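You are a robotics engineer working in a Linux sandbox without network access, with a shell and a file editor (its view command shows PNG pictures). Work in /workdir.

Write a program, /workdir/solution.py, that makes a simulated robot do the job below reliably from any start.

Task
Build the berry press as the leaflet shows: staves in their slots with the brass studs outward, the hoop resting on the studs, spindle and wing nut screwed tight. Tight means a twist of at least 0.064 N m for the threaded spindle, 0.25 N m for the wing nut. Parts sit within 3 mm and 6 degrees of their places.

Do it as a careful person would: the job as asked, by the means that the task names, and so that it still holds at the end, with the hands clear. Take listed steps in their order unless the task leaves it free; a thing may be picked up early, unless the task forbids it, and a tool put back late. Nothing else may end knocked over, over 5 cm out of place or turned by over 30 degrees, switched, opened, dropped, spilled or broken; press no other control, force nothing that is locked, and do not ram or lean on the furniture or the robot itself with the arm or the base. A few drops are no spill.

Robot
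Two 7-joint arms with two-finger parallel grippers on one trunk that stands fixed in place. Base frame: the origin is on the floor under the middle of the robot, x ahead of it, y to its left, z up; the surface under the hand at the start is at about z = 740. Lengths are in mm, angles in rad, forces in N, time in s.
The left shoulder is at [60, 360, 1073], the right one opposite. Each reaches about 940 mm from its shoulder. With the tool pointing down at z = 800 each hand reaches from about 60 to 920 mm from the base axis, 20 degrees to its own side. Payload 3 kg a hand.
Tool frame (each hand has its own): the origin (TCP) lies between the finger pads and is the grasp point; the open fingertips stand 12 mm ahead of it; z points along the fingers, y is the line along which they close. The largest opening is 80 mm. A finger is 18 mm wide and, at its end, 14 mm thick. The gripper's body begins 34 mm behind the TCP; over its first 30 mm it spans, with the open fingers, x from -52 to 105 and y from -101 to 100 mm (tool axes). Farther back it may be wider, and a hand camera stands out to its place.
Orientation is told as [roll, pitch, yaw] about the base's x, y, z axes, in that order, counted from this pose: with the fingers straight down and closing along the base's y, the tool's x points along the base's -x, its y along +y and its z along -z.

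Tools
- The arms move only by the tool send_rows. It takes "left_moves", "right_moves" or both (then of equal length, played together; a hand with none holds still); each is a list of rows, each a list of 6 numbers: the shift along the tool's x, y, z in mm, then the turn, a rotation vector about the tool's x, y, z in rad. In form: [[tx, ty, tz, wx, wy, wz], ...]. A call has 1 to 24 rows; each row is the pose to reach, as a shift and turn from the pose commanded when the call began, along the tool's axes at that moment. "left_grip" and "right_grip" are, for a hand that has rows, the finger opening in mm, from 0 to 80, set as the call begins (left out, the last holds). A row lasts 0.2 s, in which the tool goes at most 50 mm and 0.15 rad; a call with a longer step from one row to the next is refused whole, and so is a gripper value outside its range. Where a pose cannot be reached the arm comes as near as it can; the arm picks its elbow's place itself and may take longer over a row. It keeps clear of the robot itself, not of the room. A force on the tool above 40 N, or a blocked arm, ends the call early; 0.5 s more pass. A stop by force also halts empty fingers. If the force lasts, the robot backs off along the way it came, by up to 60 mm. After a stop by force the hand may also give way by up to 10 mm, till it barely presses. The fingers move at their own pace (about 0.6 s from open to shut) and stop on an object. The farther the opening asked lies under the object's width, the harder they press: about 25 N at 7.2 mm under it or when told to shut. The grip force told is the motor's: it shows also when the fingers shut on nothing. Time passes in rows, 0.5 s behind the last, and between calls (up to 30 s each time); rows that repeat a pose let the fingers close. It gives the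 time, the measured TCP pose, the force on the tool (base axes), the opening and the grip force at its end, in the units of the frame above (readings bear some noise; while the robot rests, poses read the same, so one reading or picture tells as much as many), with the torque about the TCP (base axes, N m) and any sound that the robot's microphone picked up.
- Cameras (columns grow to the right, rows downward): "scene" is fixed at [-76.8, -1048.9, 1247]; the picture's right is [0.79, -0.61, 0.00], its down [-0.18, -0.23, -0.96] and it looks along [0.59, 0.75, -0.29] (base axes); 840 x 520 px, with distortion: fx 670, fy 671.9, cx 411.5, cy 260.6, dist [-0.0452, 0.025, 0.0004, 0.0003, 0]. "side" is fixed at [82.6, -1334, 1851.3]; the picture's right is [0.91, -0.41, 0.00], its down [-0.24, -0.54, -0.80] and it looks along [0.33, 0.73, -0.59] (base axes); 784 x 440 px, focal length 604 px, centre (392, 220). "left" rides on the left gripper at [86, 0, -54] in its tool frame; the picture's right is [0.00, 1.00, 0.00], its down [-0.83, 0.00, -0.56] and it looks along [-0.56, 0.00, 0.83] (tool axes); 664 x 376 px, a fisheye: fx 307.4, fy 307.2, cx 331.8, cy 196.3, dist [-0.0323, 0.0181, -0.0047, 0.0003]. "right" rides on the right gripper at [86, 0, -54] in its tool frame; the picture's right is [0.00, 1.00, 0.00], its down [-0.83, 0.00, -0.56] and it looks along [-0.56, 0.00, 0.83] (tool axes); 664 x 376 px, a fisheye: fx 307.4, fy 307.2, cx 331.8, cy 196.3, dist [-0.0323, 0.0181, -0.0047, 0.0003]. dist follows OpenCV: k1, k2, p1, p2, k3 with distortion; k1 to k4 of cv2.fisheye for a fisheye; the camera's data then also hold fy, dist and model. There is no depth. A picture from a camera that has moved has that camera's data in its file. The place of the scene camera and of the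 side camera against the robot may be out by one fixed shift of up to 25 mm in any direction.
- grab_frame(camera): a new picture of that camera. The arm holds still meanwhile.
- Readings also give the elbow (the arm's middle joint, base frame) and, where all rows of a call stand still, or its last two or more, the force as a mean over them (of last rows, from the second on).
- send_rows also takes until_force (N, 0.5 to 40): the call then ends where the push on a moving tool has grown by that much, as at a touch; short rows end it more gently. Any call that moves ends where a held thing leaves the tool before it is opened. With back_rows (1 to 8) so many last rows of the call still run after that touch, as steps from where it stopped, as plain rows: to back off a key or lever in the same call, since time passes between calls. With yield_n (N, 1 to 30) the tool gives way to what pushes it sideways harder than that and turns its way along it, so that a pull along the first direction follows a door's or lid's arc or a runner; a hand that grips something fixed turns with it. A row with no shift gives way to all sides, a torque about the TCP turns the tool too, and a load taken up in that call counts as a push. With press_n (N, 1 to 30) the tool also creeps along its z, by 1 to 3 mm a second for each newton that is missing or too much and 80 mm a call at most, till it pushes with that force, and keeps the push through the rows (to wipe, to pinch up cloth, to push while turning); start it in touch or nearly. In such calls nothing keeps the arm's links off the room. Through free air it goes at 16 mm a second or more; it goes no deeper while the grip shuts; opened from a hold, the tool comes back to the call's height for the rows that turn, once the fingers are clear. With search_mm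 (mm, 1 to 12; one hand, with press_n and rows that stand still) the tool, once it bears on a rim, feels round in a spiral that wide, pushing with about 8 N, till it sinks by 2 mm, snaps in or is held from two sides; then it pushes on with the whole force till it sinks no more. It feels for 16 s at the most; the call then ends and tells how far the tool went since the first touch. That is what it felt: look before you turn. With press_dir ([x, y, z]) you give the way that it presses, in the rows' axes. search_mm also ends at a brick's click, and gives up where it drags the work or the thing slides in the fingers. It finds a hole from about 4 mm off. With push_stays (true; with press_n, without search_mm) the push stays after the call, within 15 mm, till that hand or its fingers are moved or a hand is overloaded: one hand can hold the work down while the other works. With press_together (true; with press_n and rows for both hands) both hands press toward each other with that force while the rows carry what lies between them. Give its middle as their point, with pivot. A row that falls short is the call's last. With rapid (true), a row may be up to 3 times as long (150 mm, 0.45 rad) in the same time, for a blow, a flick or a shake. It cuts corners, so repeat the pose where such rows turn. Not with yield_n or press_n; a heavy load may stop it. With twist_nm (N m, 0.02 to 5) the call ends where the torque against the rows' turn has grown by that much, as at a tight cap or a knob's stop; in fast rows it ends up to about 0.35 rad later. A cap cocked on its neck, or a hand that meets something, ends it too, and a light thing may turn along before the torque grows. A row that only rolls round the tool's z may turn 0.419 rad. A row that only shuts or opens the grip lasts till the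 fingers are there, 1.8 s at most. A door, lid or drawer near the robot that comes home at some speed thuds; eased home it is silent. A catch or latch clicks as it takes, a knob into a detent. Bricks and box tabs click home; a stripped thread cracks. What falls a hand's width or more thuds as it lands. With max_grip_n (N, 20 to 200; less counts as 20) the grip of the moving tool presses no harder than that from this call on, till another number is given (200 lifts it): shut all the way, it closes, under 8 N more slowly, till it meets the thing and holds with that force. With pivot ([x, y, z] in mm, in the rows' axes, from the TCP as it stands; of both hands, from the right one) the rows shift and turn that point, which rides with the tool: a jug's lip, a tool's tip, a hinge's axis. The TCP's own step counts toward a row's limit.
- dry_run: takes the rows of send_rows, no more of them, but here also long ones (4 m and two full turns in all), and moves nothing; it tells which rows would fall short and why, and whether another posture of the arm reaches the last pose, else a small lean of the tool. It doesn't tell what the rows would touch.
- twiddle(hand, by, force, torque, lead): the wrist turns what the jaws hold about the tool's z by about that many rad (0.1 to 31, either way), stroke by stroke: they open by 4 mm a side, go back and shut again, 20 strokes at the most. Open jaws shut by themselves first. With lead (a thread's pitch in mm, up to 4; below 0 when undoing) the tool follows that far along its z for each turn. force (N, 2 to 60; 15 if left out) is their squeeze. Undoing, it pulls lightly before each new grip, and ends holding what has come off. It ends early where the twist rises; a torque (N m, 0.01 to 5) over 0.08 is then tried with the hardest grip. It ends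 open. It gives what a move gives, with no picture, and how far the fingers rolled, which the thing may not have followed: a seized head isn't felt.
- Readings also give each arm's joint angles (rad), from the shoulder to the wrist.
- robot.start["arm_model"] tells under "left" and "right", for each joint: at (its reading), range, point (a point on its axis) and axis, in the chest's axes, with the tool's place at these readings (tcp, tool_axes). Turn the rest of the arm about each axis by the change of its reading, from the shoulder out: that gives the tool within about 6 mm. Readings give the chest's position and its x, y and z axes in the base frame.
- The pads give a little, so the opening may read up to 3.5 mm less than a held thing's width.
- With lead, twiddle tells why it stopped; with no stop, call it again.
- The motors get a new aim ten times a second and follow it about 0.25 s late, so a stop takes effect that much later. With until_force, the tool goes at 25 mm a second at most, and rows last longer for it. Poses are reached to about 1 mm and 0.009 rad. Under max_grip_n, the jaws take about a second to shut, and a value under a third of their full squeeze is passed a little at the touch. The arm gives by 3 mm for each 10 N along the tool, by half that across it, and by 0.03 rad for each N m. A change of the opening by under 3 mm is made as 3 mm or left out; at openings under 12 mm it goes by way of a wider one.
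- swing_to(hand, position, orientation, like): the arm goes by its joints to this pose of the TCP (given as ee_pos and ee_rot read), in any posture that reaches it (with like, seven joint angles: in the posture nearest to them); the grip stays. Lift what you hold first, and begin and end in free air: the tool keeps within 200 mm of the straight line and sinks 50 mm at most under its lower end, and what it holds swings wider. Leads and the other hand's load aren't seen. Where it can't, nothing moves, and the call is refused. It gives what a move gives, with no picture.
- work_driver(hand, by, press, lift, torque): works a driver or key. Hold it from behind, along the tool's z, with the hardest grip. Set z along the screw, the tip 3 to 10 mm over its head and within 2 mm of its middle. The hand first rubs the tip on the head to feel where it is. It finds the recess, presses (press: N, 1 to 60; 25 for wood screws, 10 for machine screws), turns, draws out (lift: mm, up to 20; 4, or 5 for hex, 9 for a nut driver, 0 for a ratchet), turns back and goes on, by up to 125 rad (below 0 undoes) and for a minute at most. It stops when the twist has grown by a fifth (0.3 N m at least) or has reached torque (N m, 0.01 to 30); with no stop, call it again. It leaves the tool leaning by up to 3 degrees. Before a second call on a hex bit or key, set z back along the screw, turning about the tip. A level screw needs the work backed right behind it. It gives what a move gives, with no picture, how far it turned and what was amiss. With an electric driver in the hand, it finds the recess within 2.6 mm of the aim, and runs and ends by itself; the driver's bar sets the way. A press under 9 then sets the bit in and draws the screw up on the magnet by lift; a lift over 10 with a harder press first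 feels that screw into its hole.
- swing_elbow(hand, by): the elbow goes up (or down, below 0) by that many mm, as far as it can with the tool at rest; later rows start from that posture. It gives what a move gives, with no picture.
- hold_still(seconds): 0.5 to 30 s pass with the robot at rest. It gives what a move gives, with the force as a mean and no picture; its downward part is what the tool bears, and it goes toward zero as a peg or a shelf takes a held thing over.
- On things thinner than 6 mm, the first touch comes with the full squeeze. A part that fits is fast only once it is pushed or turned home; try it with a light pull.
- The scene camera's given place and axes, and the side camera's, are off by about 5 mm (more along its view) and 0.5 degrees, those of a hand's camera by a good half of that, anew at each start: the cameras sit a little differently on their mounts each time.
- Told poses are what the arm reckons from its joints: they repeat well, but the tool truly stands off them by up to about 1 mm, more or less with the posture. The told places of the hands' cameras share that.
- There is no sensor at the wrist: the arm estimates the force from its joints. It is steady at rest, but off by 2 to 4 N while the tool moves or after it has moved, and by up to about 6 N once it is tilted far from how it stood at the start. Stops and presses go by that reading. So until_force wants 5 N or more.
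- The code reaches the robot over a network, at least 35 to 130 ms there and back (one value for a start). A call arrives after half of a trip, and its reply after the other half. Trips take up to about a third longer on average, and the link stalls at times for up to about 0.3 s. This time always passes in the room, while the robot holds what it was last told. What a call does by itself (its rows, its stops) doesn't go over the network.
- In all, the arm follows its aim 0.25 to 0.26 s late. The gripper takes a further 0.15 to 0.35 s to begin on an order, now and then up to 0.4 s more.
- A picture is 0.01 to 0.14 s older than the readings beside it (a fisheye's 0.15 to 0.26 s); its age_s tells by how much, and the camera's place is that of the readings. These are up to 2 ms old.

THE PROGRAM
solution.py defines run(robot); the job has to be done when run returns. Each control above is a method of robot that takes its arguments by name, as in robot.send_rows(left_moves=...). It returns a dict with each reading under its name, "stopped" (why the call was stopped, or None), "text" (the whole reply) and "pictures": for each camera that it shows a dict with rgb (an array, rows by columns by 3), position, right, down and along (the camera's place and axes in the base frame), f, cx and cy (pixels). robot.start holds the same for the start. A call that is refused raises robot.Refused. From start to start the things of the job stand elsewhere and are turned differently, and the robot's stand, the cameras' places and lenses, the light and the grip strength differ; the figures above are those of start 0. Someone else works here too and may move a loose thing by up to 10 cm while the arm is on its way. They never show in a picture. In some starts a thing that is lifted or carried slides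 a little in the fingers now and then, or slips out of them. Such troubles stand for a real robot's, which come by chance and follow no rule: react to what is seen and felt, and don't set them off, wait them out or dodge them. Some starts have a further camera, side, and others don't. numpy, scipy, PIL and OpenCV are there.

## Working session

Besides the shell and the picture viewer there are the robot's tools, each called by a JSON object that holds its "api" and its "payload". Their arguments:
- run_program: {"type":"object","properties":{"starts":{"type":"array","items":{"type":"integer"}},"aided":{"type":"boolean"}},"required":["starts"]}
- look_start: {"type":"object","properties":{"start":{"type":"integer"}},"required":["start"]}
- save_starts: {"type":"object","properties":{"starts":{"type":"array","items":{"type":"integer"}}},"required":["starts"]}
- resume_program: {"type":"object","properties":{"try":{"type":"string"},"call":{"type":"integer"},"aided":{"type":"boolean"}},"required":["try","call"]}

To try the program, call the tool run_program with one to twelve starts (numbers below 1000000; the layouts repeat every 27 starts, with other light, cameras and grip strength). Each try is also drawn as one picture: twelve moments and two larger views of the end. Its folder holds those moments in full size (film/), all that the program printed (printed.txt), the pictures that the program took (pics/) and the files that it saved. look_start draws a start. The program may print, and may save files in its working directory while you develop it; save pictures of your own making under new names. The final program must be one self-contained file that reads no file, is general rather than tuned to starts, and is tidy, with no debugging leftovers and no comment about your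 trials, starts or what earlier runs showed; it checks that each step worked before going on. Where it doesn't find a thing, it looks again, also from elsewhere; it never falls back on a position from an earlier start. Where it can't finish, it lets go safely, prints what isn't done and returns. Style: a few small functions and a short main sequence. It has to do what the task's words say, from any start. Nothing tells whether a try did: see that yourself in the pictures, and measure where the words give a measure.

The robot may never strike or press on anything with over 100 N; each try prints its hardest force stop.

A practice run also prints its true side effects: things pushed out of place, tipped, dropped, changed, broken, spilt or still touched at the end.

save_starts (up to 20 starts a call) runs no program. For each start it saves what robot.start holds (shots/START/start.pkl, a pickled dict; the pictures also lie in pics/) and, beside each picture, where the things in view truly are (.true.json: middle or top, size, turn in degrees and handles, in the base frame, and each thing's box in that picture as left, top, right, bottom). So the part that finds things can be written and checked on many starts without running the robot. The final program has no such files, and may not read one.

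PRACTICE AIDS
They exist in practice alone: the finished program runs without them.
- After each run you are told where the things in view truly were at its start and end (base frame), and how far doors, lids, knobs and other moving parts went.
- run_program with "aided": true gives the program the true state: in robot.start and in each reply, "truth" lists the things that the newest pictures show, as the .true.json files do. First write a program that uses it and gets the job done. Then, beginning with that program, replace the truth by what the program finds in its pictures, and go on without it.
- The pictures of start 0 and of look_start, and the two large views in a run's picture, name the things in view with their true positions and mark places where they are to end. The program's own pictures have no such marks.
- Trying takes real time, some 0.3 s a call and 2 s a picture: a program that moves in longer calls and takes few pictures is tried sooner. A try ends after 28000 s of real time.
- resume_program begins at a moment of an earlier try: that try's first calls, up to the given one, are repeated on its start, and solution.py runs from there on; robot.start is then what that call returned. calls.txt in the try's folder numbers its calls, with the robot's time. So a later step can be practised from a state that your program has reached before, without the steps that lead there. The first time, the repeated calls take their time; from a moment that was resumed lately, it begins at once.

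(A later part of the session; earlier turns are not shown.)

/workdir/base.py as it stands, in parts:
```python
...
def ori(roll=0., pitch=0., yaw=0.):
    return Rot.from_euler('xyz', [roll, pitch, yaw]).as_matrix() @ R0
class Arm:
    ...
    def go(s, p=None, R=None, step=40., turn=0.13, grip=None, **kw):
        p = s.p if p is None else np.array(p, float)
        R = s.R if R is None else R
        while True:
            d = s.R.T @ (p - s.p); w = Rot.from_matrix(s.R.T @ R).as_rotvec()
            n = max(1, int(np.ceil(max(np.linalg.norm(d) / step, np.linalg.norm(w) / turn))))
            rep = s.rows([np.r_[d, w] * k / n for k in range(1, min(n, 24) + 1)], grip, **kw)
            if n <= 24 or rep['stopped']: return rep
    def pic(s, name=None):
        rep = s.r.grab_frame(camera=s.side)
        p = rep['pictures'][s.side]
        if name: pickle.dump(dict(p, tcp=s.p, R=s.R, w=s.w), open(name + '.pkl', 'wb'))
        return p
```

View /workdir/v/a.png

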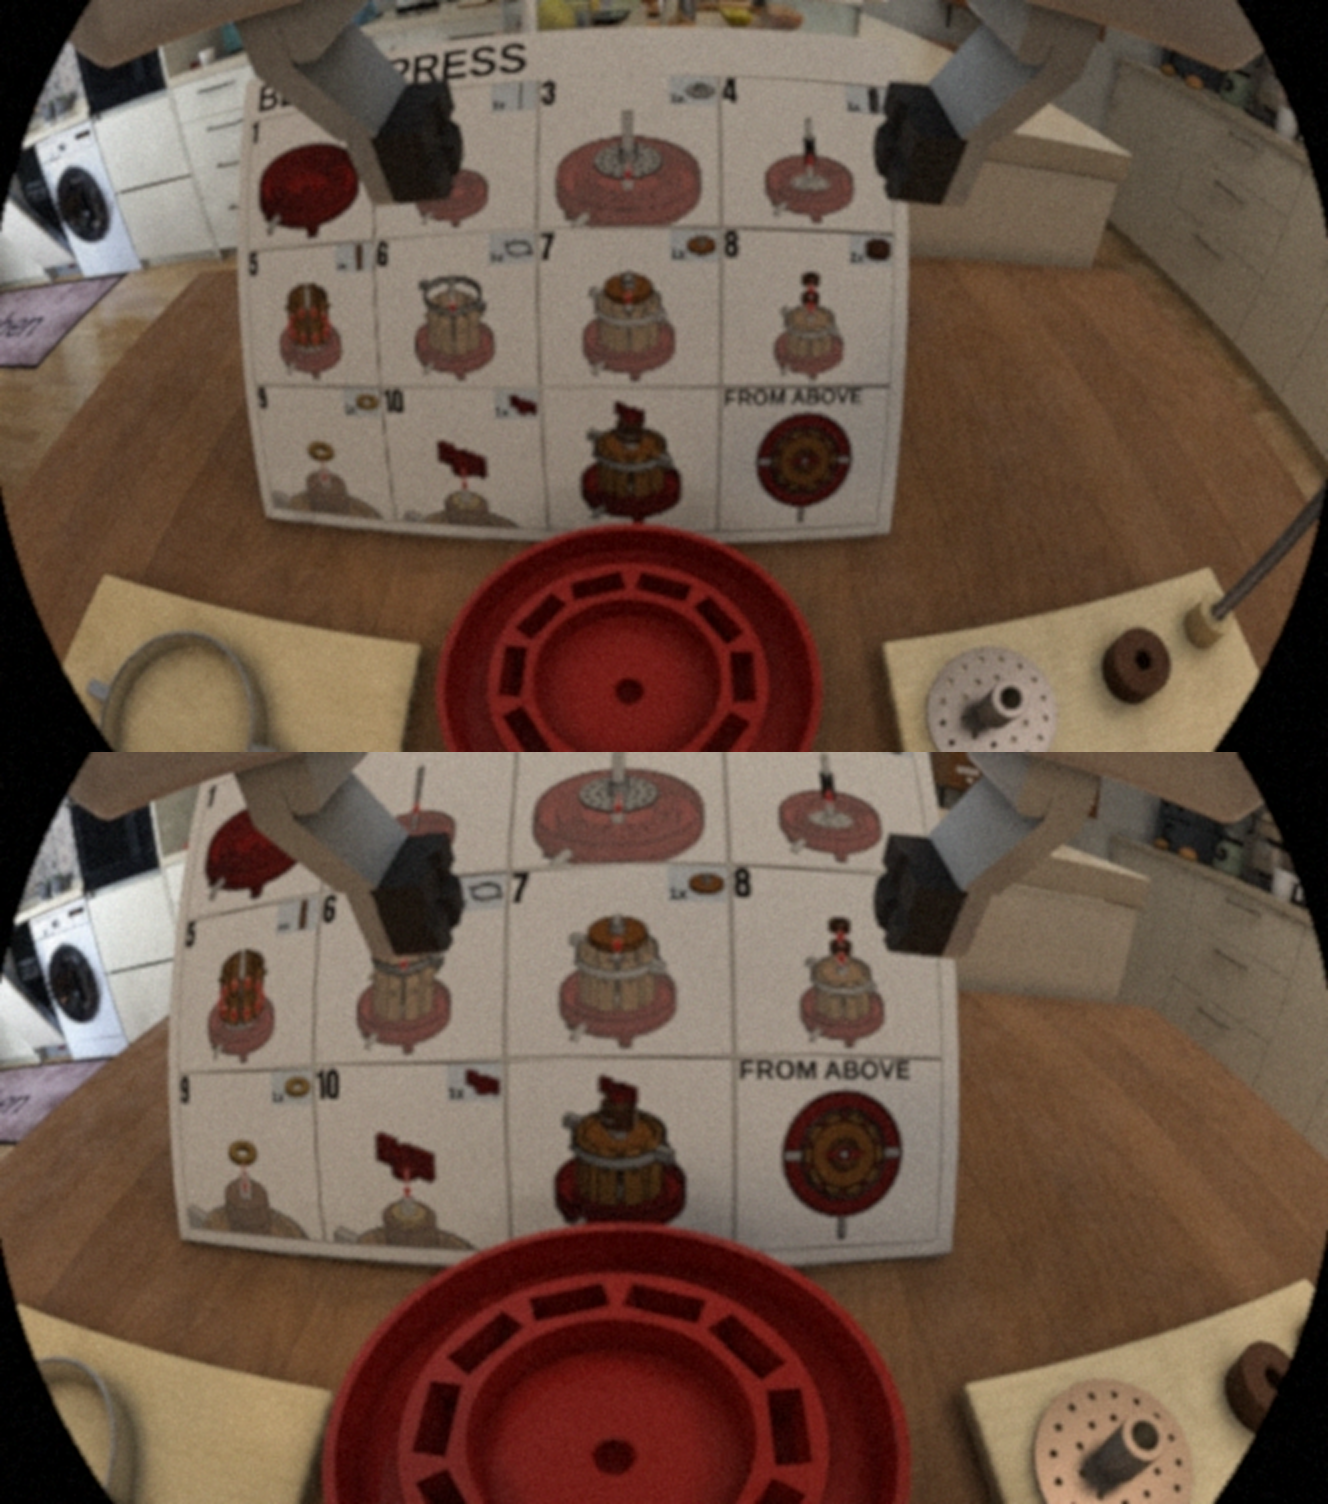

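```bash
cd /workdir; cat >> base.py <<'E'
CAM = np.array([86., 0, -54]); ALONG = np.array([-0.5628, 0, 0.8266])
def view(arm, T, dist, R, off=0.):
    a = Rot.from_rotvec([0, off, 0]).apply(ALONG)
    return np.array(T, float) - R @ (CAM + dist * a)
def oriy(yaw, pitch=0., roll=0.):
    return Rot.from_euler('z', yaw).as_matrix() @ ori(roll, pitch, 0)
E
cat > exp2.py <<'E'
def run(robot):
    R = Arm(robot, 'right'); L = Arm(robot, 'left')
    n = [0]
    def shot(A, p, Rm, tag):
        rep = A.go(p, Rm)
        A.go(p, Rm)
        n[0] += 1
        A.pic('%02d_%s' % (n[0], tag))
        print(n[0], tag, np.round(p), A.p, rep['stopped'], [l for l in rep['text'].split('\n') if 'reach' in l])
    for yaw in (0, -1.2, 0, 1.0, 2.0, 3.1, 2.0, 1.0):
        Rm = oriy(yaw)
        shot(R, view(R, [680, -290, 750], 330, Rm, 0.2), Rm, 'cal')
    Rm = oriy(0)
    shot(R, [650, -300, 1000], Rm, 'top')
    shot(R, view(R, [640, -201, 760], 170, Rm, .1), Rm, 'plate')
    shot(R, view(R, [615, -318, 760], 140, Rm, .1), Rm, 'nut')
    shot(R, view(R, [650, -440, 760], 140, Rm, .1), Rm, 'washer')
    R.go([650, -440, 900], Rm)
    Rm = oriy(0, -0.6)
    shot(R, view(R, [650, -440, 760], 170, Rm, .3), Rm, 'washer')
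    shot(R, view(R, [615, -318, 760], 170, Rm, .3), Rm, 'nut')
    shot(R, view(R, [640, -201, 760], 190, Rm, .3), Rm, 'plate')
    shot(R, view(R, [835, -232, 760], 190, Rm, .3), Rm, 'strainer')
    R.go([700, -300, 900], Rm)
    shot(R, view(R, [835, -432, 850], 220, Rm, .0), Rm, 'spindle')
    shot(R, view(R, [835, -432, 900], 130, Rm, .0), Rm, 'spindle')
    shot(R, view(R, [835, -432, 790], 160, Rm, .15), Rm, 'spindle')
    R.go([700, -400, 900], Rm)
    Rm = oriy(0)
    shot(R, view(R, [765, -495, 750], 130, Rm, .1), Rm, 'spring')
    R.go([700, -400, 900], Rm)
    shot(R, view(R, [835, -232, 760], 140, Rm, .0), Rm, 'strainer')
    R.go([700, -250, 900], Rm)
    Rm = oriy(0.3)
    shot(R, view(R, [842, -42, 780], 200, Rm, -.1), Rm, 'pan')
    Rm = oriy(0.3, -0.3)
    shot(R, view(R, [842, -42, 780], 180, Rm, .25), Rm, 'pan')
    Rm = oriy(0.3, -0.6)
    shot(R, view(R, [842, -42, 780], 220, Rm, .1), Rm, 'pan')
    R.go([600, -300, 1000], oriy(0))
    Rm = oriy(0)
    for yaw in (0, 1.2, 0, -1.0, -2.0, -3.1, -2.0, -1.0):
        Rm = oriy(yaw)
        shot(L, view(L, [700, 230, 750], 330, Rm, 0.2), Rm, 'calL')
    Rm = oriy(0)
    shot(L, view(L, [607, 209, 820], 170, Rm, .1), Rm, 'stave')
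    shot(L, view(L, [793, 212, 750], 220, Rm, .2), Rm, 'hoop')
    L.go([560, 200, 950], Rm)
    Rm = oriy(0, -0.6)
    shot(L, view(L, [607, 209, 810], 170, Rm, .1), Rm, 'stave')
    L.go([560, 200, 950], Rm)
    Rm = oriy(-1.57, -0.3)
    shot(L, view(L, [637, 313, 810], 190, Rm, .1), Rm, 'stave')
    robot.grab_frame(camera='scene')
E
cat base.py exp2.py > solution.py
```

```text
(no output)
```

{"api": "run_program", "payload": {"starts": [27]}}

```text
start 27: the program ran to its end; ended at 113 s after 117 calls; force stops 0; side effects: none; picture: runs/005_start27/film.png
truly, at the start (base frame, mm): berry press pan middle [842.0, -42.0, 767.0], turned -90.0 degrees; oak stave middle [605.0, 313.0, 800.0], turned -89.0 degrees; oak stave middle [606.0, 261.0, 800.0], turned -89.0 degrees; oak stave middle [607.0, 209.0, 800.0], turned -89.0 degrees; oak stave middle [608.0, 157.0, 800.0], turned -89.0 degrees; oak stave middle [609.0, 105.0, 800.0], turned -89.0 degrees; oak stave middle [665.0, 314.0, 800.0], turned -89.0 degrees; oak stave middle [666.0, 262.0, 800.0], turned -89.0 degrees; oak stave middle [667.0, 210.0, 800.0], turned -89.0 degrees; oak stave middle [668.0, 158.0, 800.0], turned -89.0 degrees; oak stave middle [669.0, 106.0, 800.0], turned -89.0 degrees; steel hoop middle [793.0, 212.0, 758.0], turned -89.0 degrees; strainer disc middle [835.0, -232.0, 761.0], turned -89.0 degrees; return spring middle [765.0, -495.0, 751.0], turned 4.0 degrees; pressure plate middle [640.0, -201.0, 765.0], turned -32.0 degrees; dark spacer middle [837.0, -335.0, 758.0], turned -89.0 degrees
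truly, at the end (base frame, mm): berry press pan middle [842.0, -42.0, 767.0], turned -90.0 degrees; oak stave middle [605.0, 313.0, 800.0], turned -89.0 degrees; oak stave middle [606.0, 261.0, 800.0], turned -89.0 degrees; oak stave middle [607.0, 209.0, 800.0], turned -89.0 degrees; oak stave middle [608.0, 157.0, 800.0], turned -89.0 degrees; oak stave middle [609.0, 105.0, 800.0], turned -89.0 degrees; oak stave middle [665.0, 314.0, 800.0], turned -89.0 degrees; oak stave middle [666.0, 262.0, 800.0], turned -89.0 degrees; oak stave middle [667.0, 210.0, 800.0], turned -89.0 degrees; oak stave middle [668.0, 158.0, 800.0], turned -89.0 degrees; oak stave middle [669.0, 106.0, 800.0], turned -89.0 degrees; steel hoop middle [793.0, 212.0, 758.0], turned -89.0 degrees; strainer disc middle [835.0, -232.0, 761.0], turned -89.0 degrees; return spring middle [765.0, -495.0, 751.0], turned 4.0 degrees; pressure plate middle [640.0, -201.0, 765.0], turned -32.0 degrees; dark spacer middle [837.0, -335.0, 758.0], turned -89.0 degrees
1 cal [ 638. -290. 1000.] [ 638.2 -290.   999.7] None []
2 cal [ 665. -251. 1000.] [ 664.2 -250.9  999.9] None []
3 cal [ 638. -290. 1000.] [ 638.5 -290.3 1000.4] None []
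4 cal [ 657. -325. 1000.] [ 656.6 -325.3 1000.1] None []
5 cal [ 697. -328. 1000.] [ 697.  -327.7  999.5] None []
6 cal [ 722. -292. 1000.] [ 721.7 -291.8 1000.5] None []
7 cal [ 697. -328. 1000.] [ 697.7 -328.5 1000.8] None []
8 cal [ 657. -325. 1000.] [ 658.2 -325.5  999.7] None []
9 top [ 650 -300 1000] [ 650.1 -299.2  999.8] None []
10 plate [ 645. -201.  855.] [ 644.7 -201.4  856. ] None []
11 nut [ 634. -318.  829.] [ 634.7 -318.   828.6] None []
12 washer [ 669. -440.  829.] [ 668.9 -440.2  828.5] None []
13 washer [ 619. -440.  870.] [ 619.  -439.6  869.5] None []
14 nut [ 584. -318.  870.] [ 583.4 -317.3  870.2] None []
15 plate [ 593. -201.  882.] [ 592.5 -200.7  882.1] None []
16 strainer [ 788. -232.  882.] [ 788.2 -232.3  882.3] None []
17 spindle [ 732. -432.  934.] [ 730.9 -432.1  934.2] None []
18 spindle [ 815. -432.  951.] [ 815.6 -432.2  951.5] None []
19 spindle [ 798. -432.  874.] [ 797.4 -432.   873.3] None []
20 spring [ 789. -495.  810.] [ 788.7 -495.   810.5] None []
21 strainer [ 842. -232.  822.] [ 842.5 -232.6  821.8] None []
22 pan [801. -55. 879.] [802.  -55.2 879.5] None []
23 pan [832. -45. 897.] [832.8 -44.9 897.5] None []
24 pan [752. -70. 884.] [752.9 -70.5 883.6] None []
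25 calL [ 658.  230. 1000.] [658.  230.  999.8] None []
26 calL [ 685.  191. 1000.] [ 684.8  190.2 1000.5] None []
27 calL [ 658.  230. 1000.] [ 658.4  229.4 1000.4] None []
28 calL [ 677.  265. 1000.] [ 677.4  265.3 1000.2] None []
29 calL [ 717.  268. 1000.] [717.  267.4 999.9] None []
30 calL [ 742.  232. 1000.] [ 742.2  232.5 1000.1] None []
31 calL [ 717.  268. 1000.] [ 718.   268.  1000.2] None []
32 calL [ 677.  265. 1000.] [677.  264.9 999.9] None []
33 stave [612. 209. 915.] [612.4 209.  915.9] None []
34 hoop [794. 212. 899.] [793.2 212.7 899.1] None []
35 stave [557. 209. 891.] [557.1 209.3 891.7] None []
36 stave [637. 351. 917.] [636.6 351.3 916.8] None []
```

```bash
cd /workdir; cat > show.py <<'E'
import pickle,sys,cv2,numpy as np,glob
# show.py out ncol scale files...
out,n,sc=sys.argv[1],int(sys.argv[2]),float(sys.argv[3])
ims=[]
for f in sys.argv[4:]:
    im=pickle.load(open(f,'rb'))['rgb'][:,:,::-1] if f.endswith('pkl') else cv2.imread(f)
    if im.shape[1]==664: im=im[::-1,::-1]
    if ims: im=cv2.resize(im,ims[0].shape[1::-1],interpolation=cv2.INTER_CUBIC)
    else: im=cv2.resize(im,None,fx=sc,fy=sc,interpolation=cv2.INTER_CUBIC if sc>1 else cv2.INTER_AREA)
    cv2.putText(im,f.split('/')[-1],(5,18),0,0.6,(0,255,255),1)
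    ims.append(im)
while len(ims)%n: ims.append(ims[0]*0)
cv2.imwrite(out,np.vstack([np.hstack(ims[i:i+n]) for i in range(0,len(ims),n)]))
E
D=runs/005_start27; python3 show.py v/a.png 2 1.4 $D/1[0-5]_*.pkl;  python3 show.py v/b.png 2 1.4 $D/1[6-9]_*.pkl $D/2[01]_*.pkl; python3 show.py v/c.png 2 1.4 $D/2[34]_*.pkl $D/3[3-6]_*.pkl
```

```text
(no output)
```

View /workdir/v/a.png

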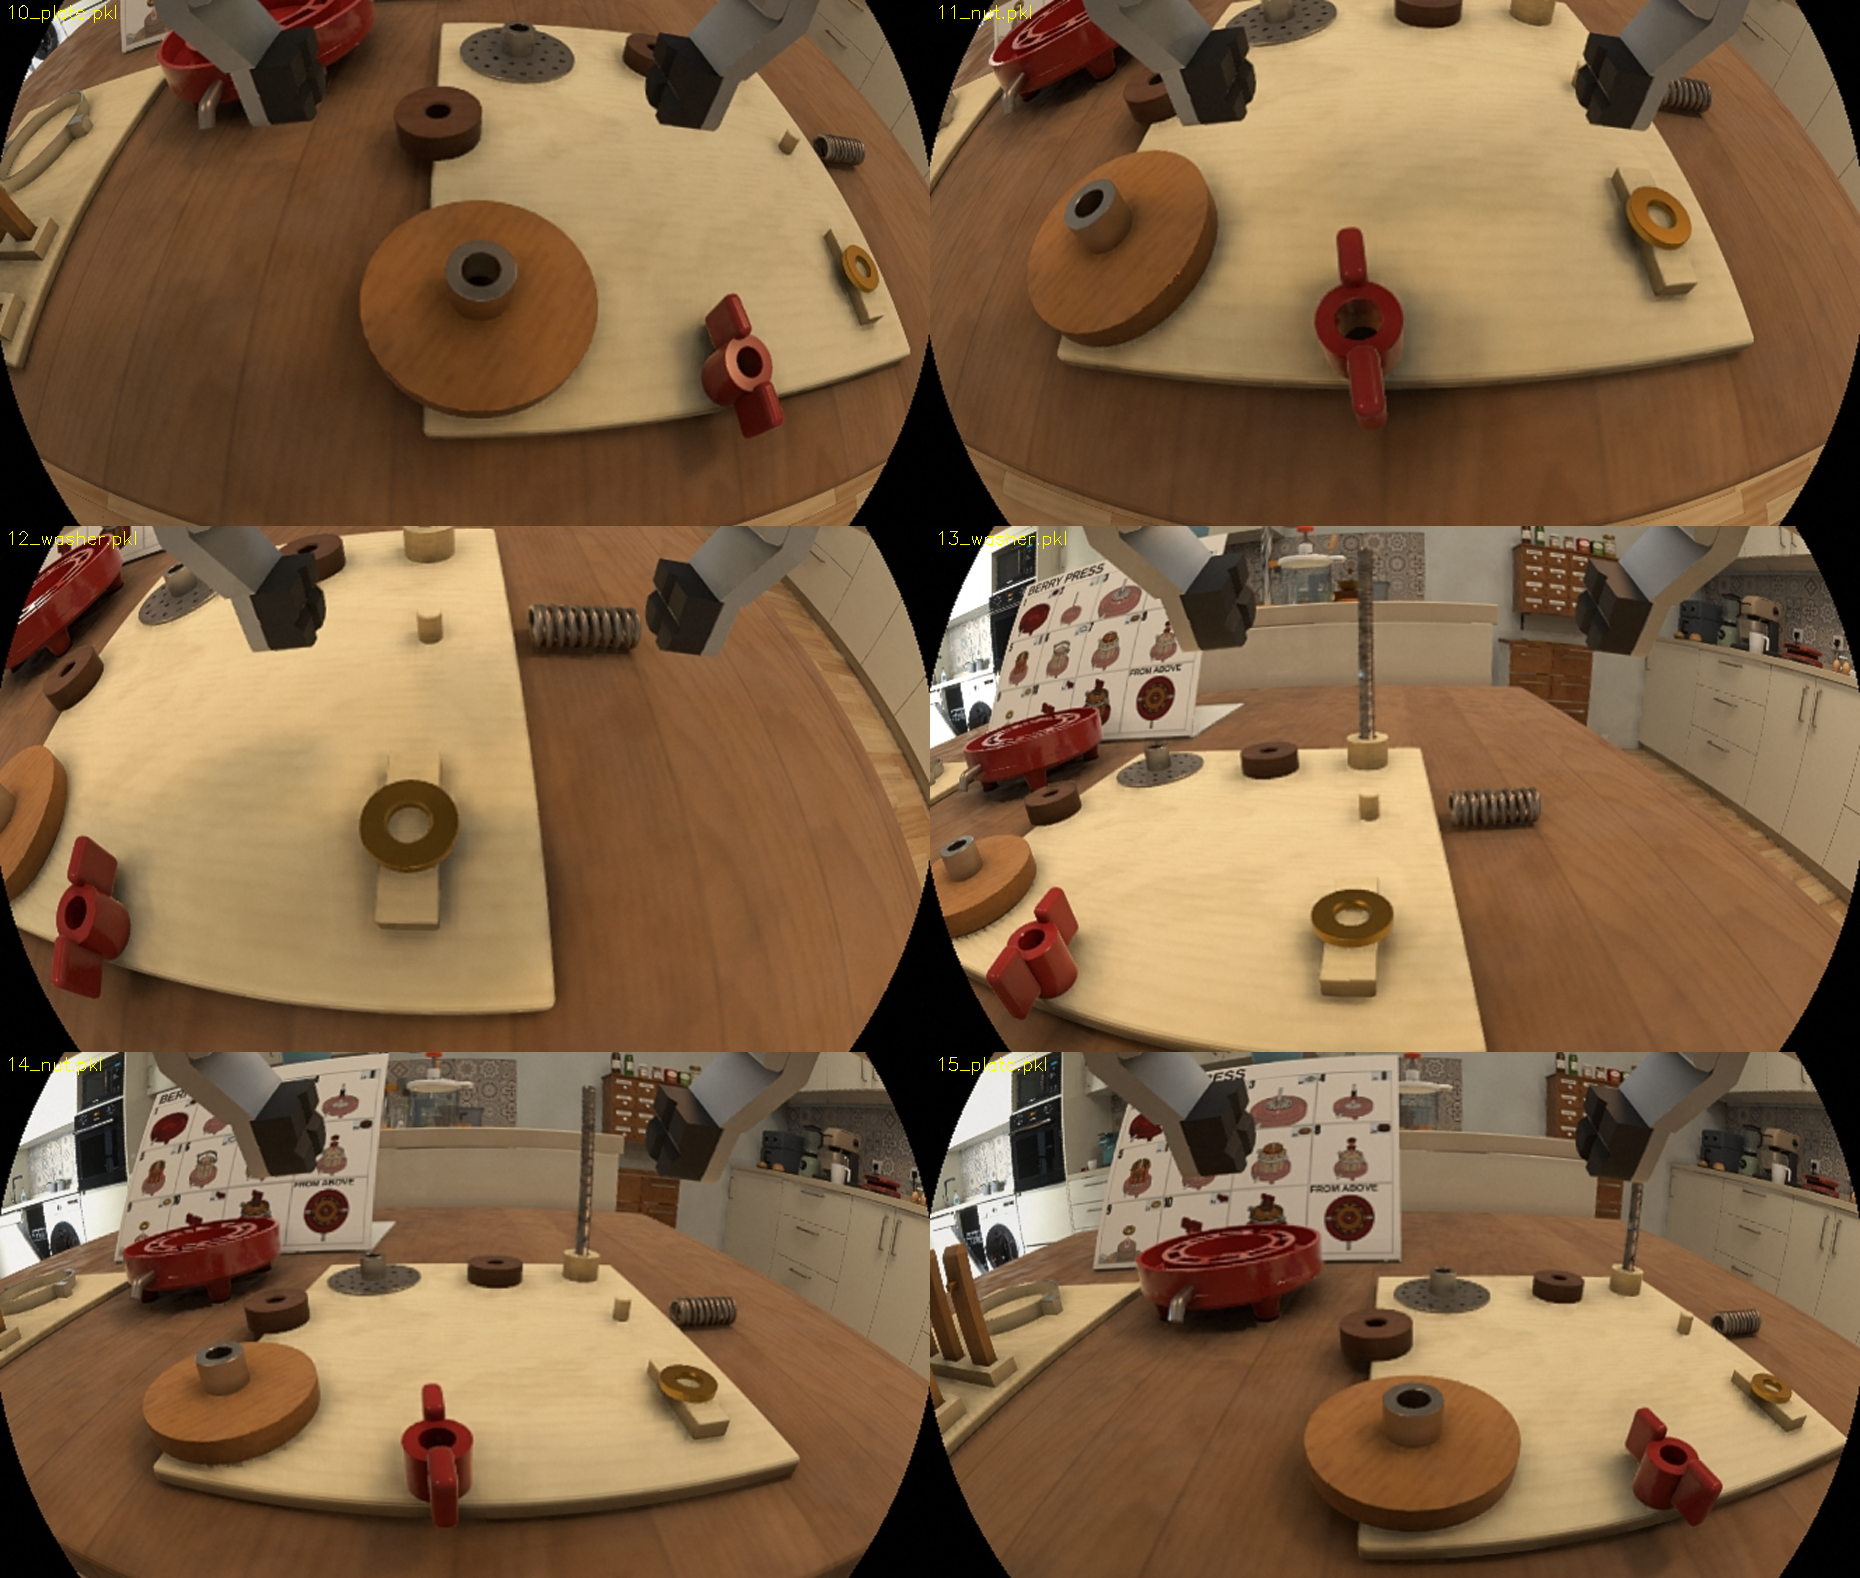

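View /workdir/v/b.png

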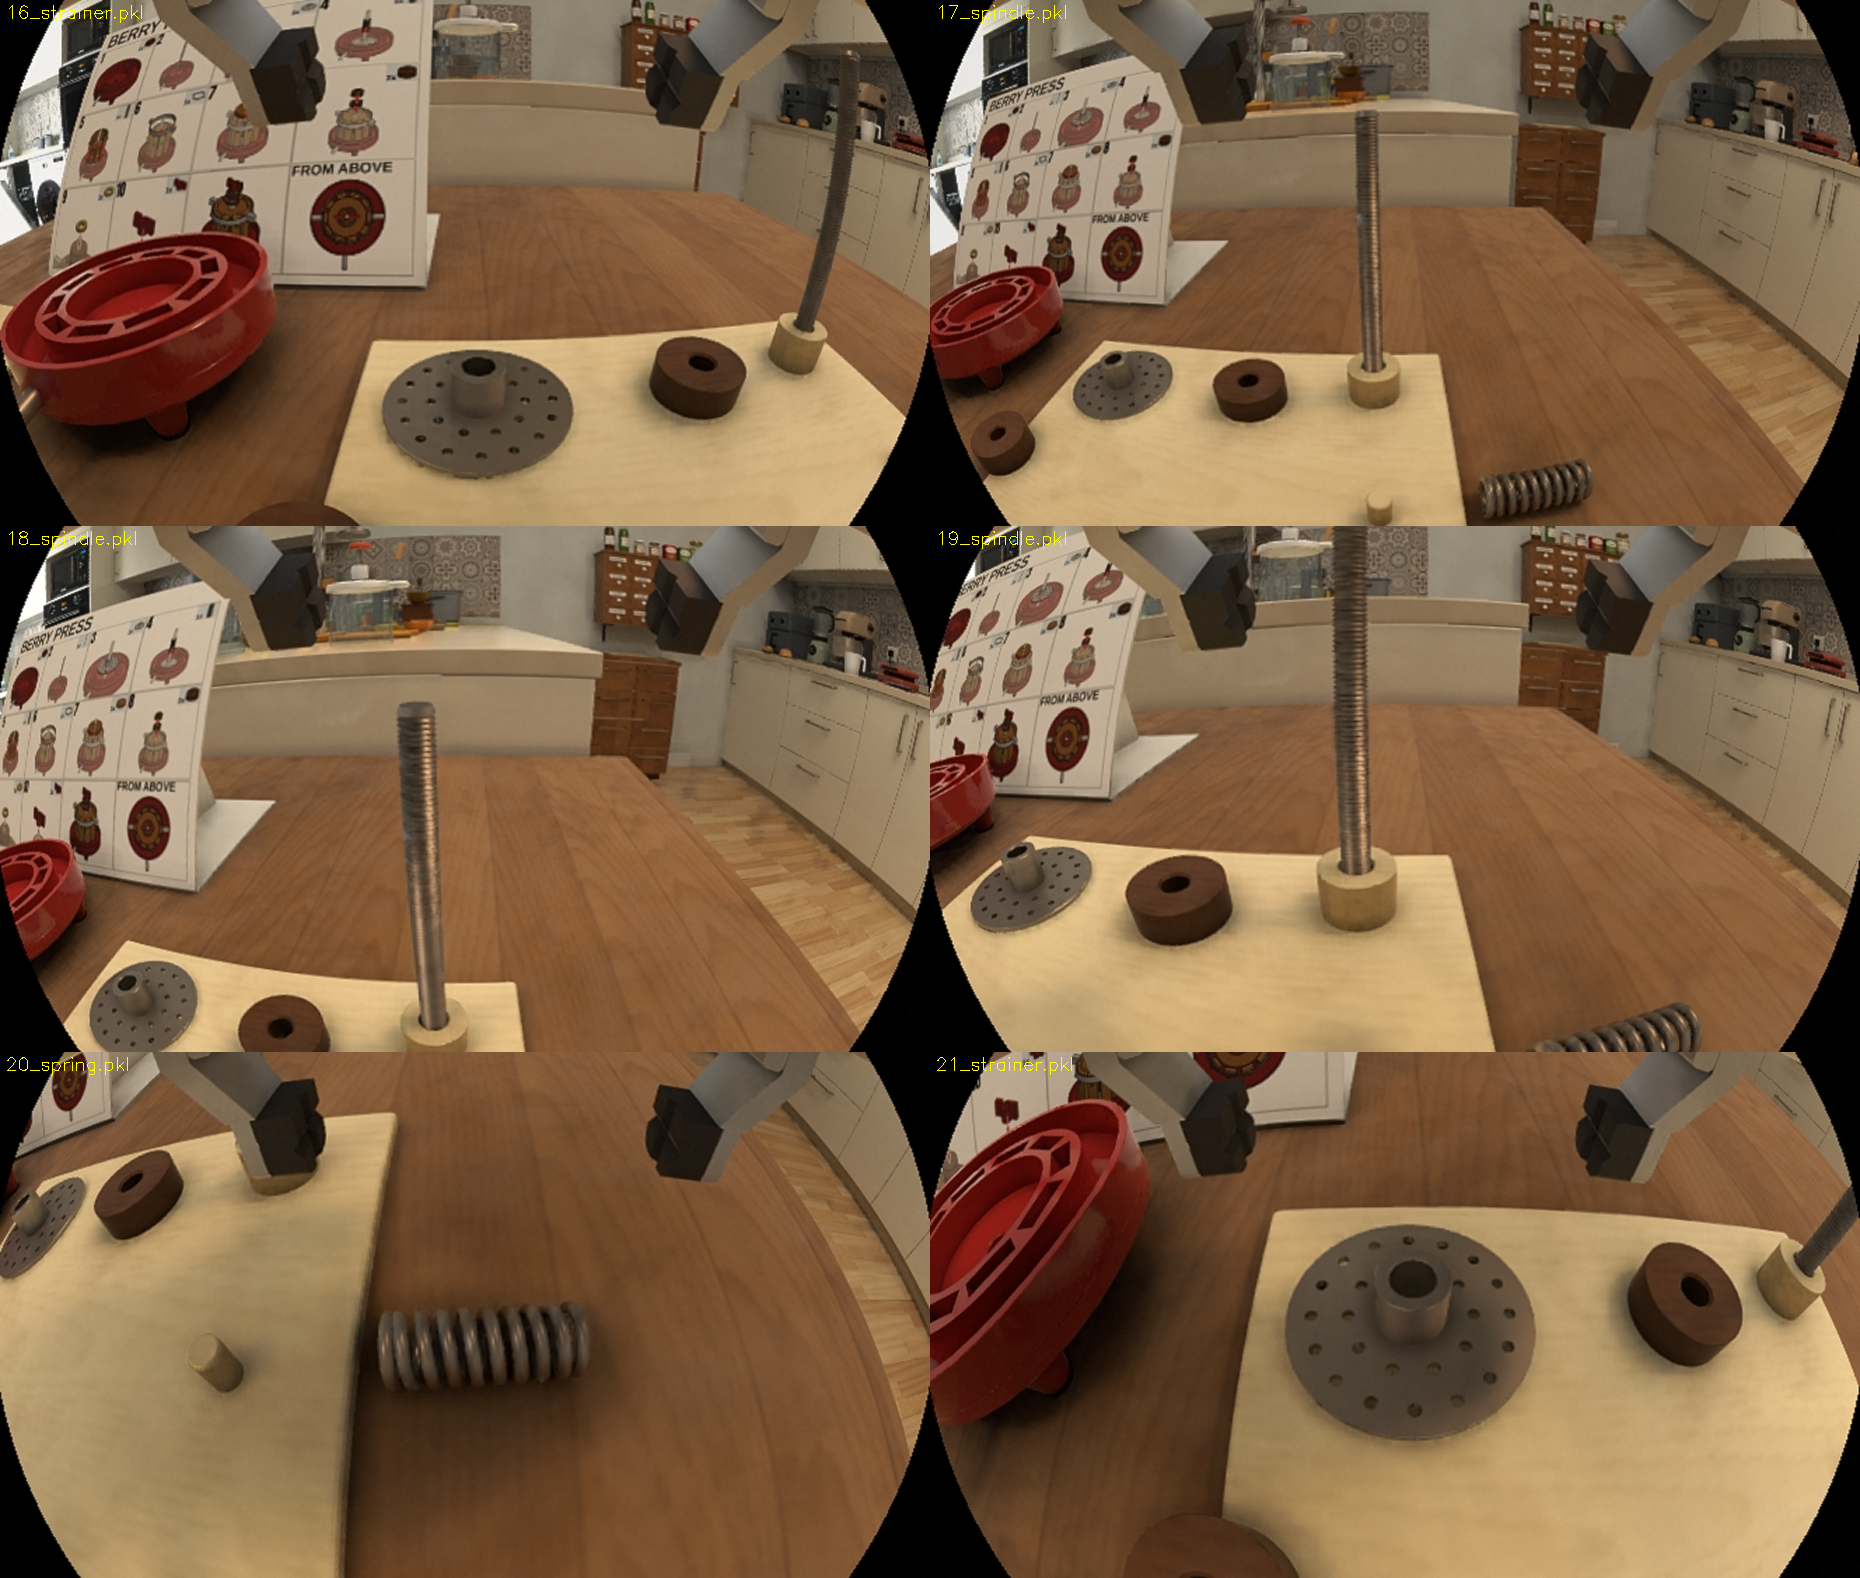

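View /workdir/v/c.png

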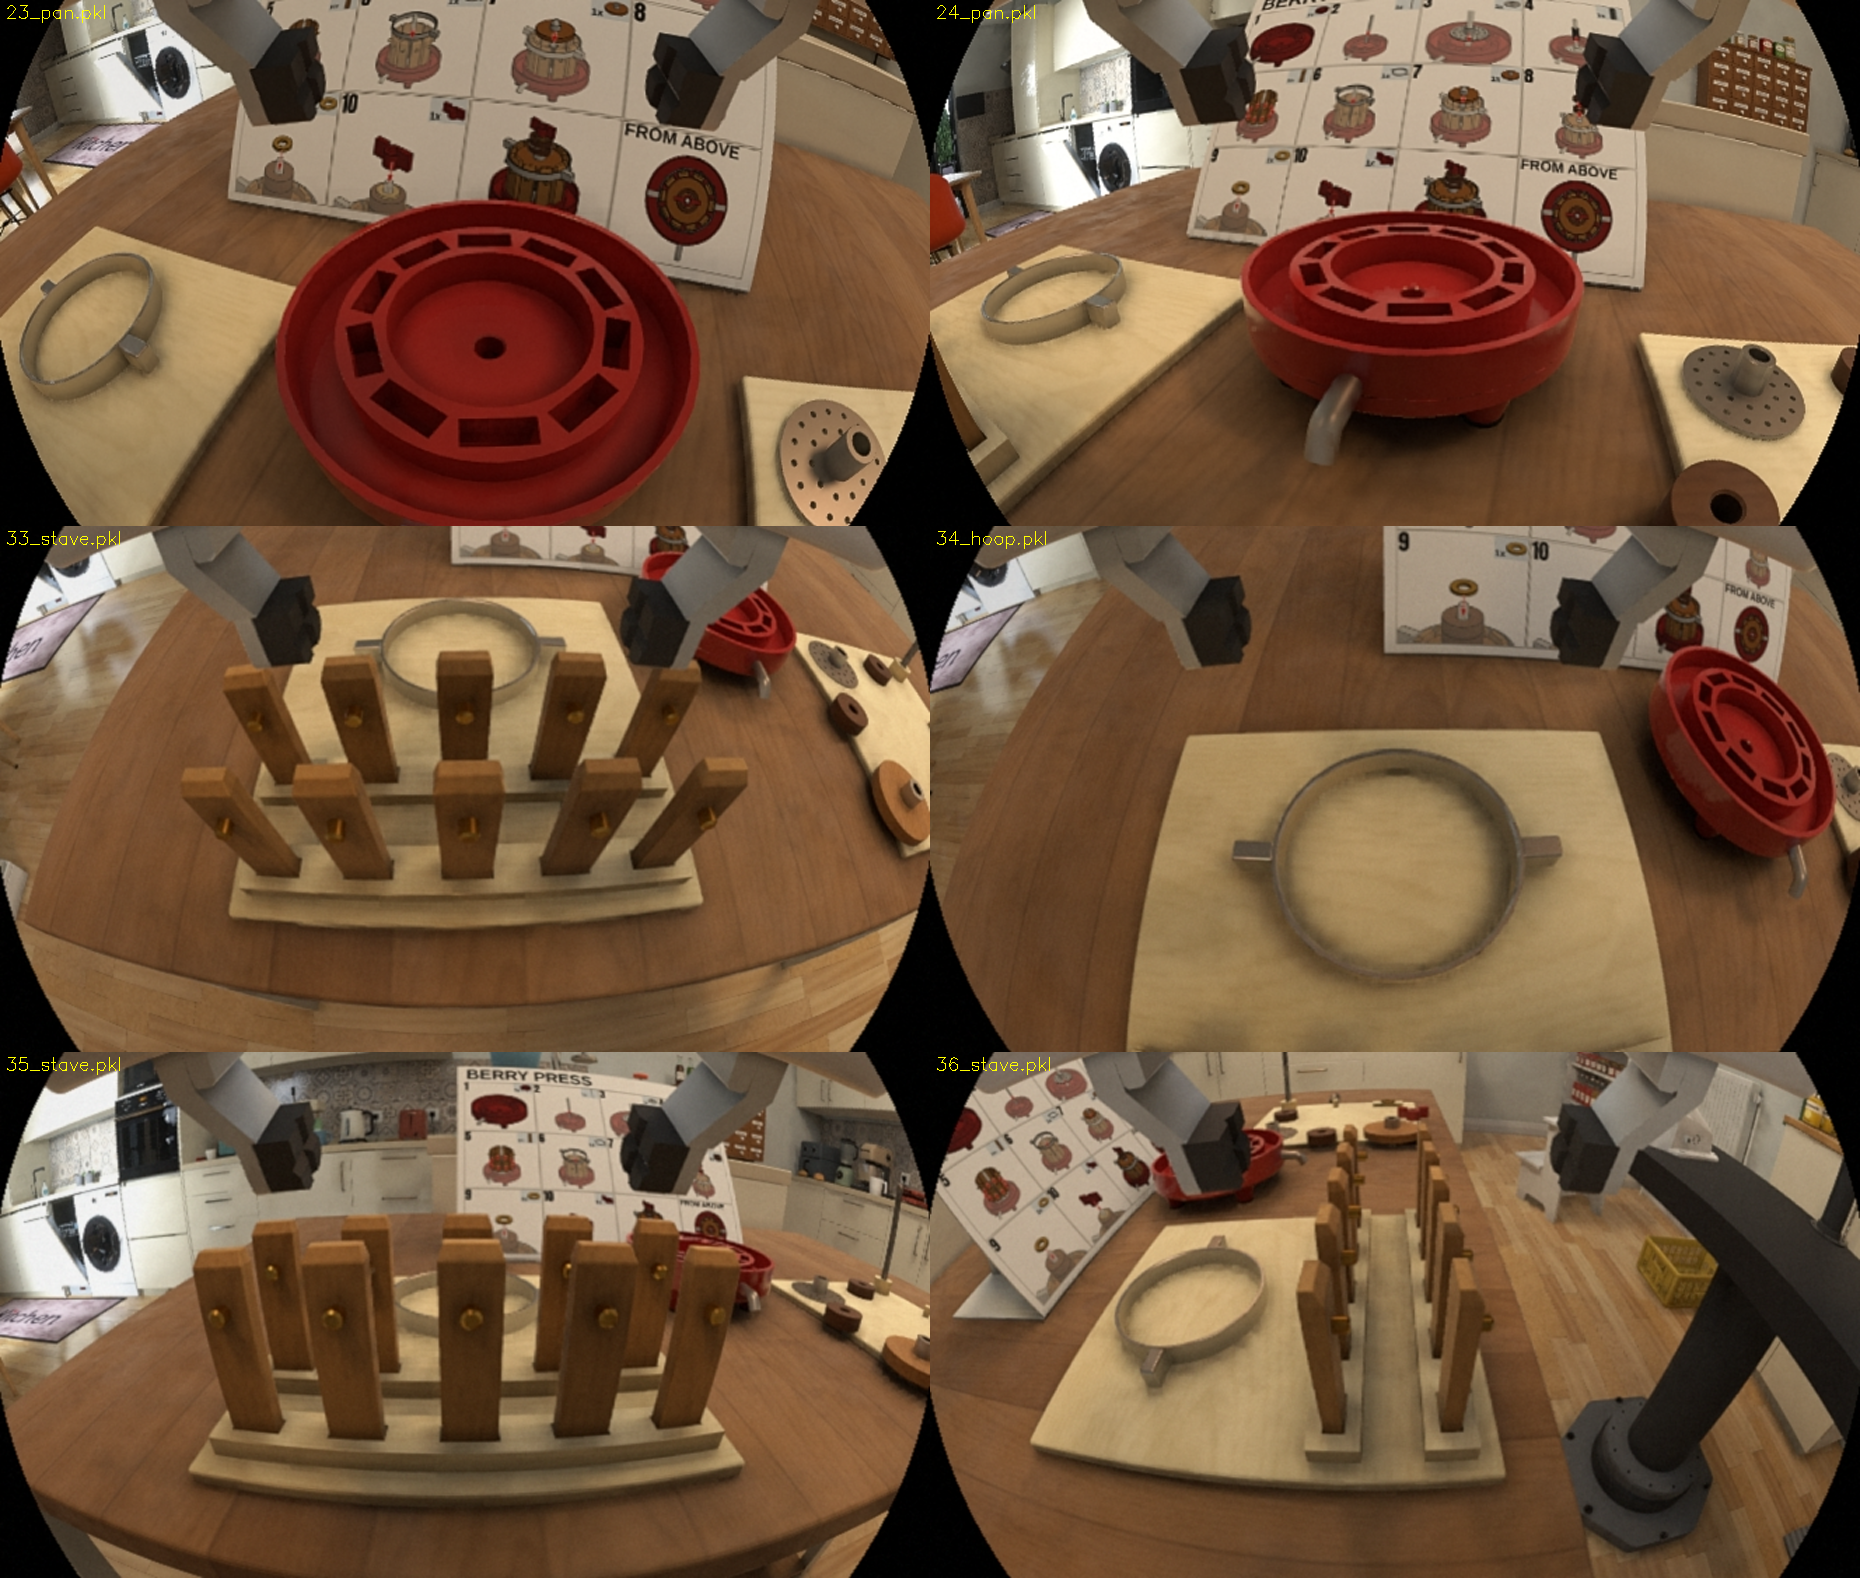

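```bash
cd /workdir; cat > vis0.py <<'E'
from base import *
import glob
from scipy.optimize import least_squares
class View:
    def __init__(s, pic, mount=np.zeros(6)):
        s.pic = pic; s.rgb = pic['rgb']
        A = np.array([pic['right'], pic['down'], pic['along']], float).T
        u, _, vt = np.linalg.svd(A); s.A0 = u @ vt; s.c0 = np.array(pic['position'], float)
        s.f = np.array([pic['f'], pic.get('fy', pic['f'])]); s.pp = np.array([pic['cx'], pic['cy']]); s.k = np.array(pic['dist'])
        s.set(mount)
    def set(s, m):
        s.c = s.c0 + s.A0 @ m[:3]; s.A = s.A0 @ Rot.from_rotvec(m[3:6]).as_matrix(); return s
    def proj(s, P):
        q = (np.asarray(P, float) - s.c) @ s.A
        r = np.hypot(q[..., 0], q[..., 1]) + 1e-9; t = np.arctan2(r, q[..., 2]); t2 = t * t
        td = t * (1 + t2 * (s.k[0] + t2 * (s.k[1] + t2 * (s.k[2] + t2 * s.k[3]))))
        return q[..., :2] * (td / r)[..., None] * s.f + s.pp
    def ray(s, uv):
        d = (np.asarray(uv, float) - s.pp) / s.f; td = np.linalg.norm(d, axis=-1) + 1e-9; t = td.copy()
        for _ in range(6):
            t2 = t * t; t = td / (1 + t2 * (s.k[0] + t2 * (s.k[1] + t2 * (s.k[2] + t2 * s.k[3]))))
        return np.concatenate([d * (np.sin(t) / td)[..., None], np.cos(t)[..., None]], -1) @ s.A.T
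    def hit(s, uv, z):
        d = s.ray(uv); return s.c + d * ((z - s.c[2]) / d[..., 2])[..., None]
    def ortho(s, c, z, half, res):
        g = np.arange(-half, half, res)
        P = np.stack(np.broadcast_arrays(c[0] - g[:, None], c[1] - g[None, :], z), -1)
        uv = s.proj(P).astype(np.float32)
        return cv2.remap(s.rgb, uv[..., 0], uv[..., 1], cv2.INTER_CUBIC), P, uv
def load(f, m=np.zeros(6)): return View(pickle.load(open(f, 'rb')), m)
E
cat > cal0.py <<'E'
from vis0 import *
import sys
np.set_printoptions(precision=4, suppress=True, linewidth=150)
def calib(fs, c, z=745):
    V=[load(f) for f in fs]
    sift=cv2.SIFT_create(4000,contrastThreshold=0.008)
    F=[]
    for v in V:
        im,P,uv=v.ortho(c,z,300,0.7)
        m=((uv[...,0]>60)&(uv[...,0]<604)&(uv[...,1]>4)&(uv[...,1]<265)).astype(np.uint8)
        k,d=sift.detectAndCompute(cv2.cvtColor(im,cv2.COLOR_RGB2GRAY),m)
        pt=np.array([a.pt for a in k])-0.25
        W=np.c_[c[0]+300-pt[:,1]*.7,c[1]+300-pt[:,0]*.7,np.full(len(pt),z)]
        F.append((W,v.proj(W),d))
    M=[]
    for i in range(len(V)):
        for j in range(i):
            for a,b in cv2.BFMatcher().knnMatch(F[i][2],F[j][2],k=2):
                if a.distance<0.75*b.distance and np.linalg.norm(F[i][0][a.queryIdx]-F[j][0][a.trainIdx])<12:
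                    M.append((i,j,*F[i][1][a.queryIdx],*F[j][1][a.trainIdx]))
    M=np.array(M); print(len(M),'matches')
    def tri(m):
        for v in V: v.set(m)
        C=np.zeros((2,len(M),3)); D=C.copy()
        for n,v in enumerate(V):
            for s in (0,1):
                k=M[:,s]==n; C[s,k]=v.c; D[s,k]=v.ray(M[k,2+2*s:4+2*s])
        return C,D
    def res(m):
        C,D=tri(m)
        n=np.cross(D[0],D[1]); n/=np.linalg.norm(n,axis=1)[:,None]
        return np.r_[((C[0]-C[1])*n).sum(1), m[:3]/10, m[3:]/0.02]
    r=least_squares(res,np.zeros(6),loss='cauchy',f_scale=0.4,x_scale=[1,1,1,.003,.003,.003])
    print(r.x,np.median(abs(res(np.zeros(6)))),np.median(abs(r.fun)),np.sqrt(np.diag(np.linalg.inv(r.jac.T@r.jac)))*0.4)
    C,D=tri(r.x); b=C[1]-C[0]; dd=(D[0]*D[1]).sum(1)
    t=((b*D[0]).sum(1)-dd*(b*D[1]).sum(1))/(1-dd**2); P=C[0]+D[0]*t[:,None]
    k=dd<0.97
    print(np.histogram(P[k,2],np.arange(734,758,1.)))
    return r.x
if __name__=='__main__':
    D='runs/005_start27/'
    for f in sorted(glob.glob(D+'0*.pkl')):
        p=pickle.load(open(f,'rb')); v=View(p); print(p['R'].T@(v.c-p['tcp']),Rot.from_matrix(p['R'].T@v.A).as_rotvec(),p['age_s'])
    mR=calib([f for f in sorted(glob.glob(D+'*.pkl'))[:16]],[700,-300])
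    mR=calib([f for f in sorted(glob.glob(D+'*.pkl'))[:9]],[700,-300])
    mL=calib(sorted(glob.glob(D+'*.pkl'))[24:34],[700,230])
    np.save('m27.npy',[mR,mL])
E
python3 cal0.py
```

```text
[ 84.8  -0.6 -54.4] [-0.4673 -0.4677  1.5192] 0.235
[ 85.4797   0.7155 -54.1262] [-0.467  -0.4673  1.5199] 0.221
[ 85.0913  -0.1556 -54.3703] [-0.4671 -0.4671  1.5209] 0.241
[ 85.8689  -1.3104 -54.1198] [-0.4676 -0.468   1.5196] 0.252
[ 86.9411  -1.0642 -54.0216] [-0.4679 -0.4686  1.5192] 0.239
[ 87.2078   0.4706 -54.1267] [-0.468  -0.4686  1.5203] 0.224
[ 87.1229  -0.8556 -54.1744] [-0.4676 -0.4687  1.5209] 0.234
[ 85.9996  -1.2593 -54.2477] [-0.4675 -0.4673  1.5198] 0.221
[ 85.2071  -0.4    -54.0324] [-0.4688 -0.4679  1.5207] 0.242
3572 matches
[ 6.0258 -0.3688 10.436  -0.0064  0.003   0.0006] 1.0813714861645547 0.5491950289982495 [0.1003 0.1856 0.1251 0.0004 0.0003 0.0004]
(array([  5,   8,   9,  17,  49,  86, 110,  45,  36,  31,  34,  25,  45,  46,  68, 174, 270,  78,  54,  40,  50,  36,  24]), array([734., 735., 736., 737., 738., 739., 740., 741., 742., 743., 744., 745., 746., 747., 748., 749., 750., 751., 752., 753., 754., 755., 756.,
       757.]))
2677 matches
[  1.2129 -24.9539  68.1695  -0.0046   0.0248  -0.0316] 0.8828212214401225 0.5064897857397899 [0.4344 4.2411 6.2908 0.0006 0.002  0.0029]
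(array([8, 9, 4, 8, 0, 2, 2, 1, 1, 0, 1, 0, 0, 0, 0, 0, 0, 0, 0, 0, 0, 0, 0]), array([734., 735., 736., 737., 738., 739., 740., 741., 742., 743., 744., 745., 746., 747., 748., 749., 750., 751., 752., 753., 754., 755., 756.,
       757.]))
1889 matches
[   3.5314 -122.0619  185.4323    0.0045   -0.0056    0.0023] 0.6745597808976983 0.44369840356268725 [0.2437 5.8294 8.5888 0.0006 0.0008 0.0011]
(array([0, 0, 0, 0, 0, 0, 0, 0, 0, 0, 0, 0, 0, 0, 0, 0, 0, 0, 0, 0, 0, 0, 0]), array([734., 735., 736., 737., 738., 739., 740., 741., 742., 743., 744., 745., 746., 747., 748., 749., 750., 751., 752., 753., 754., 755., 756.,
       757.]))
```

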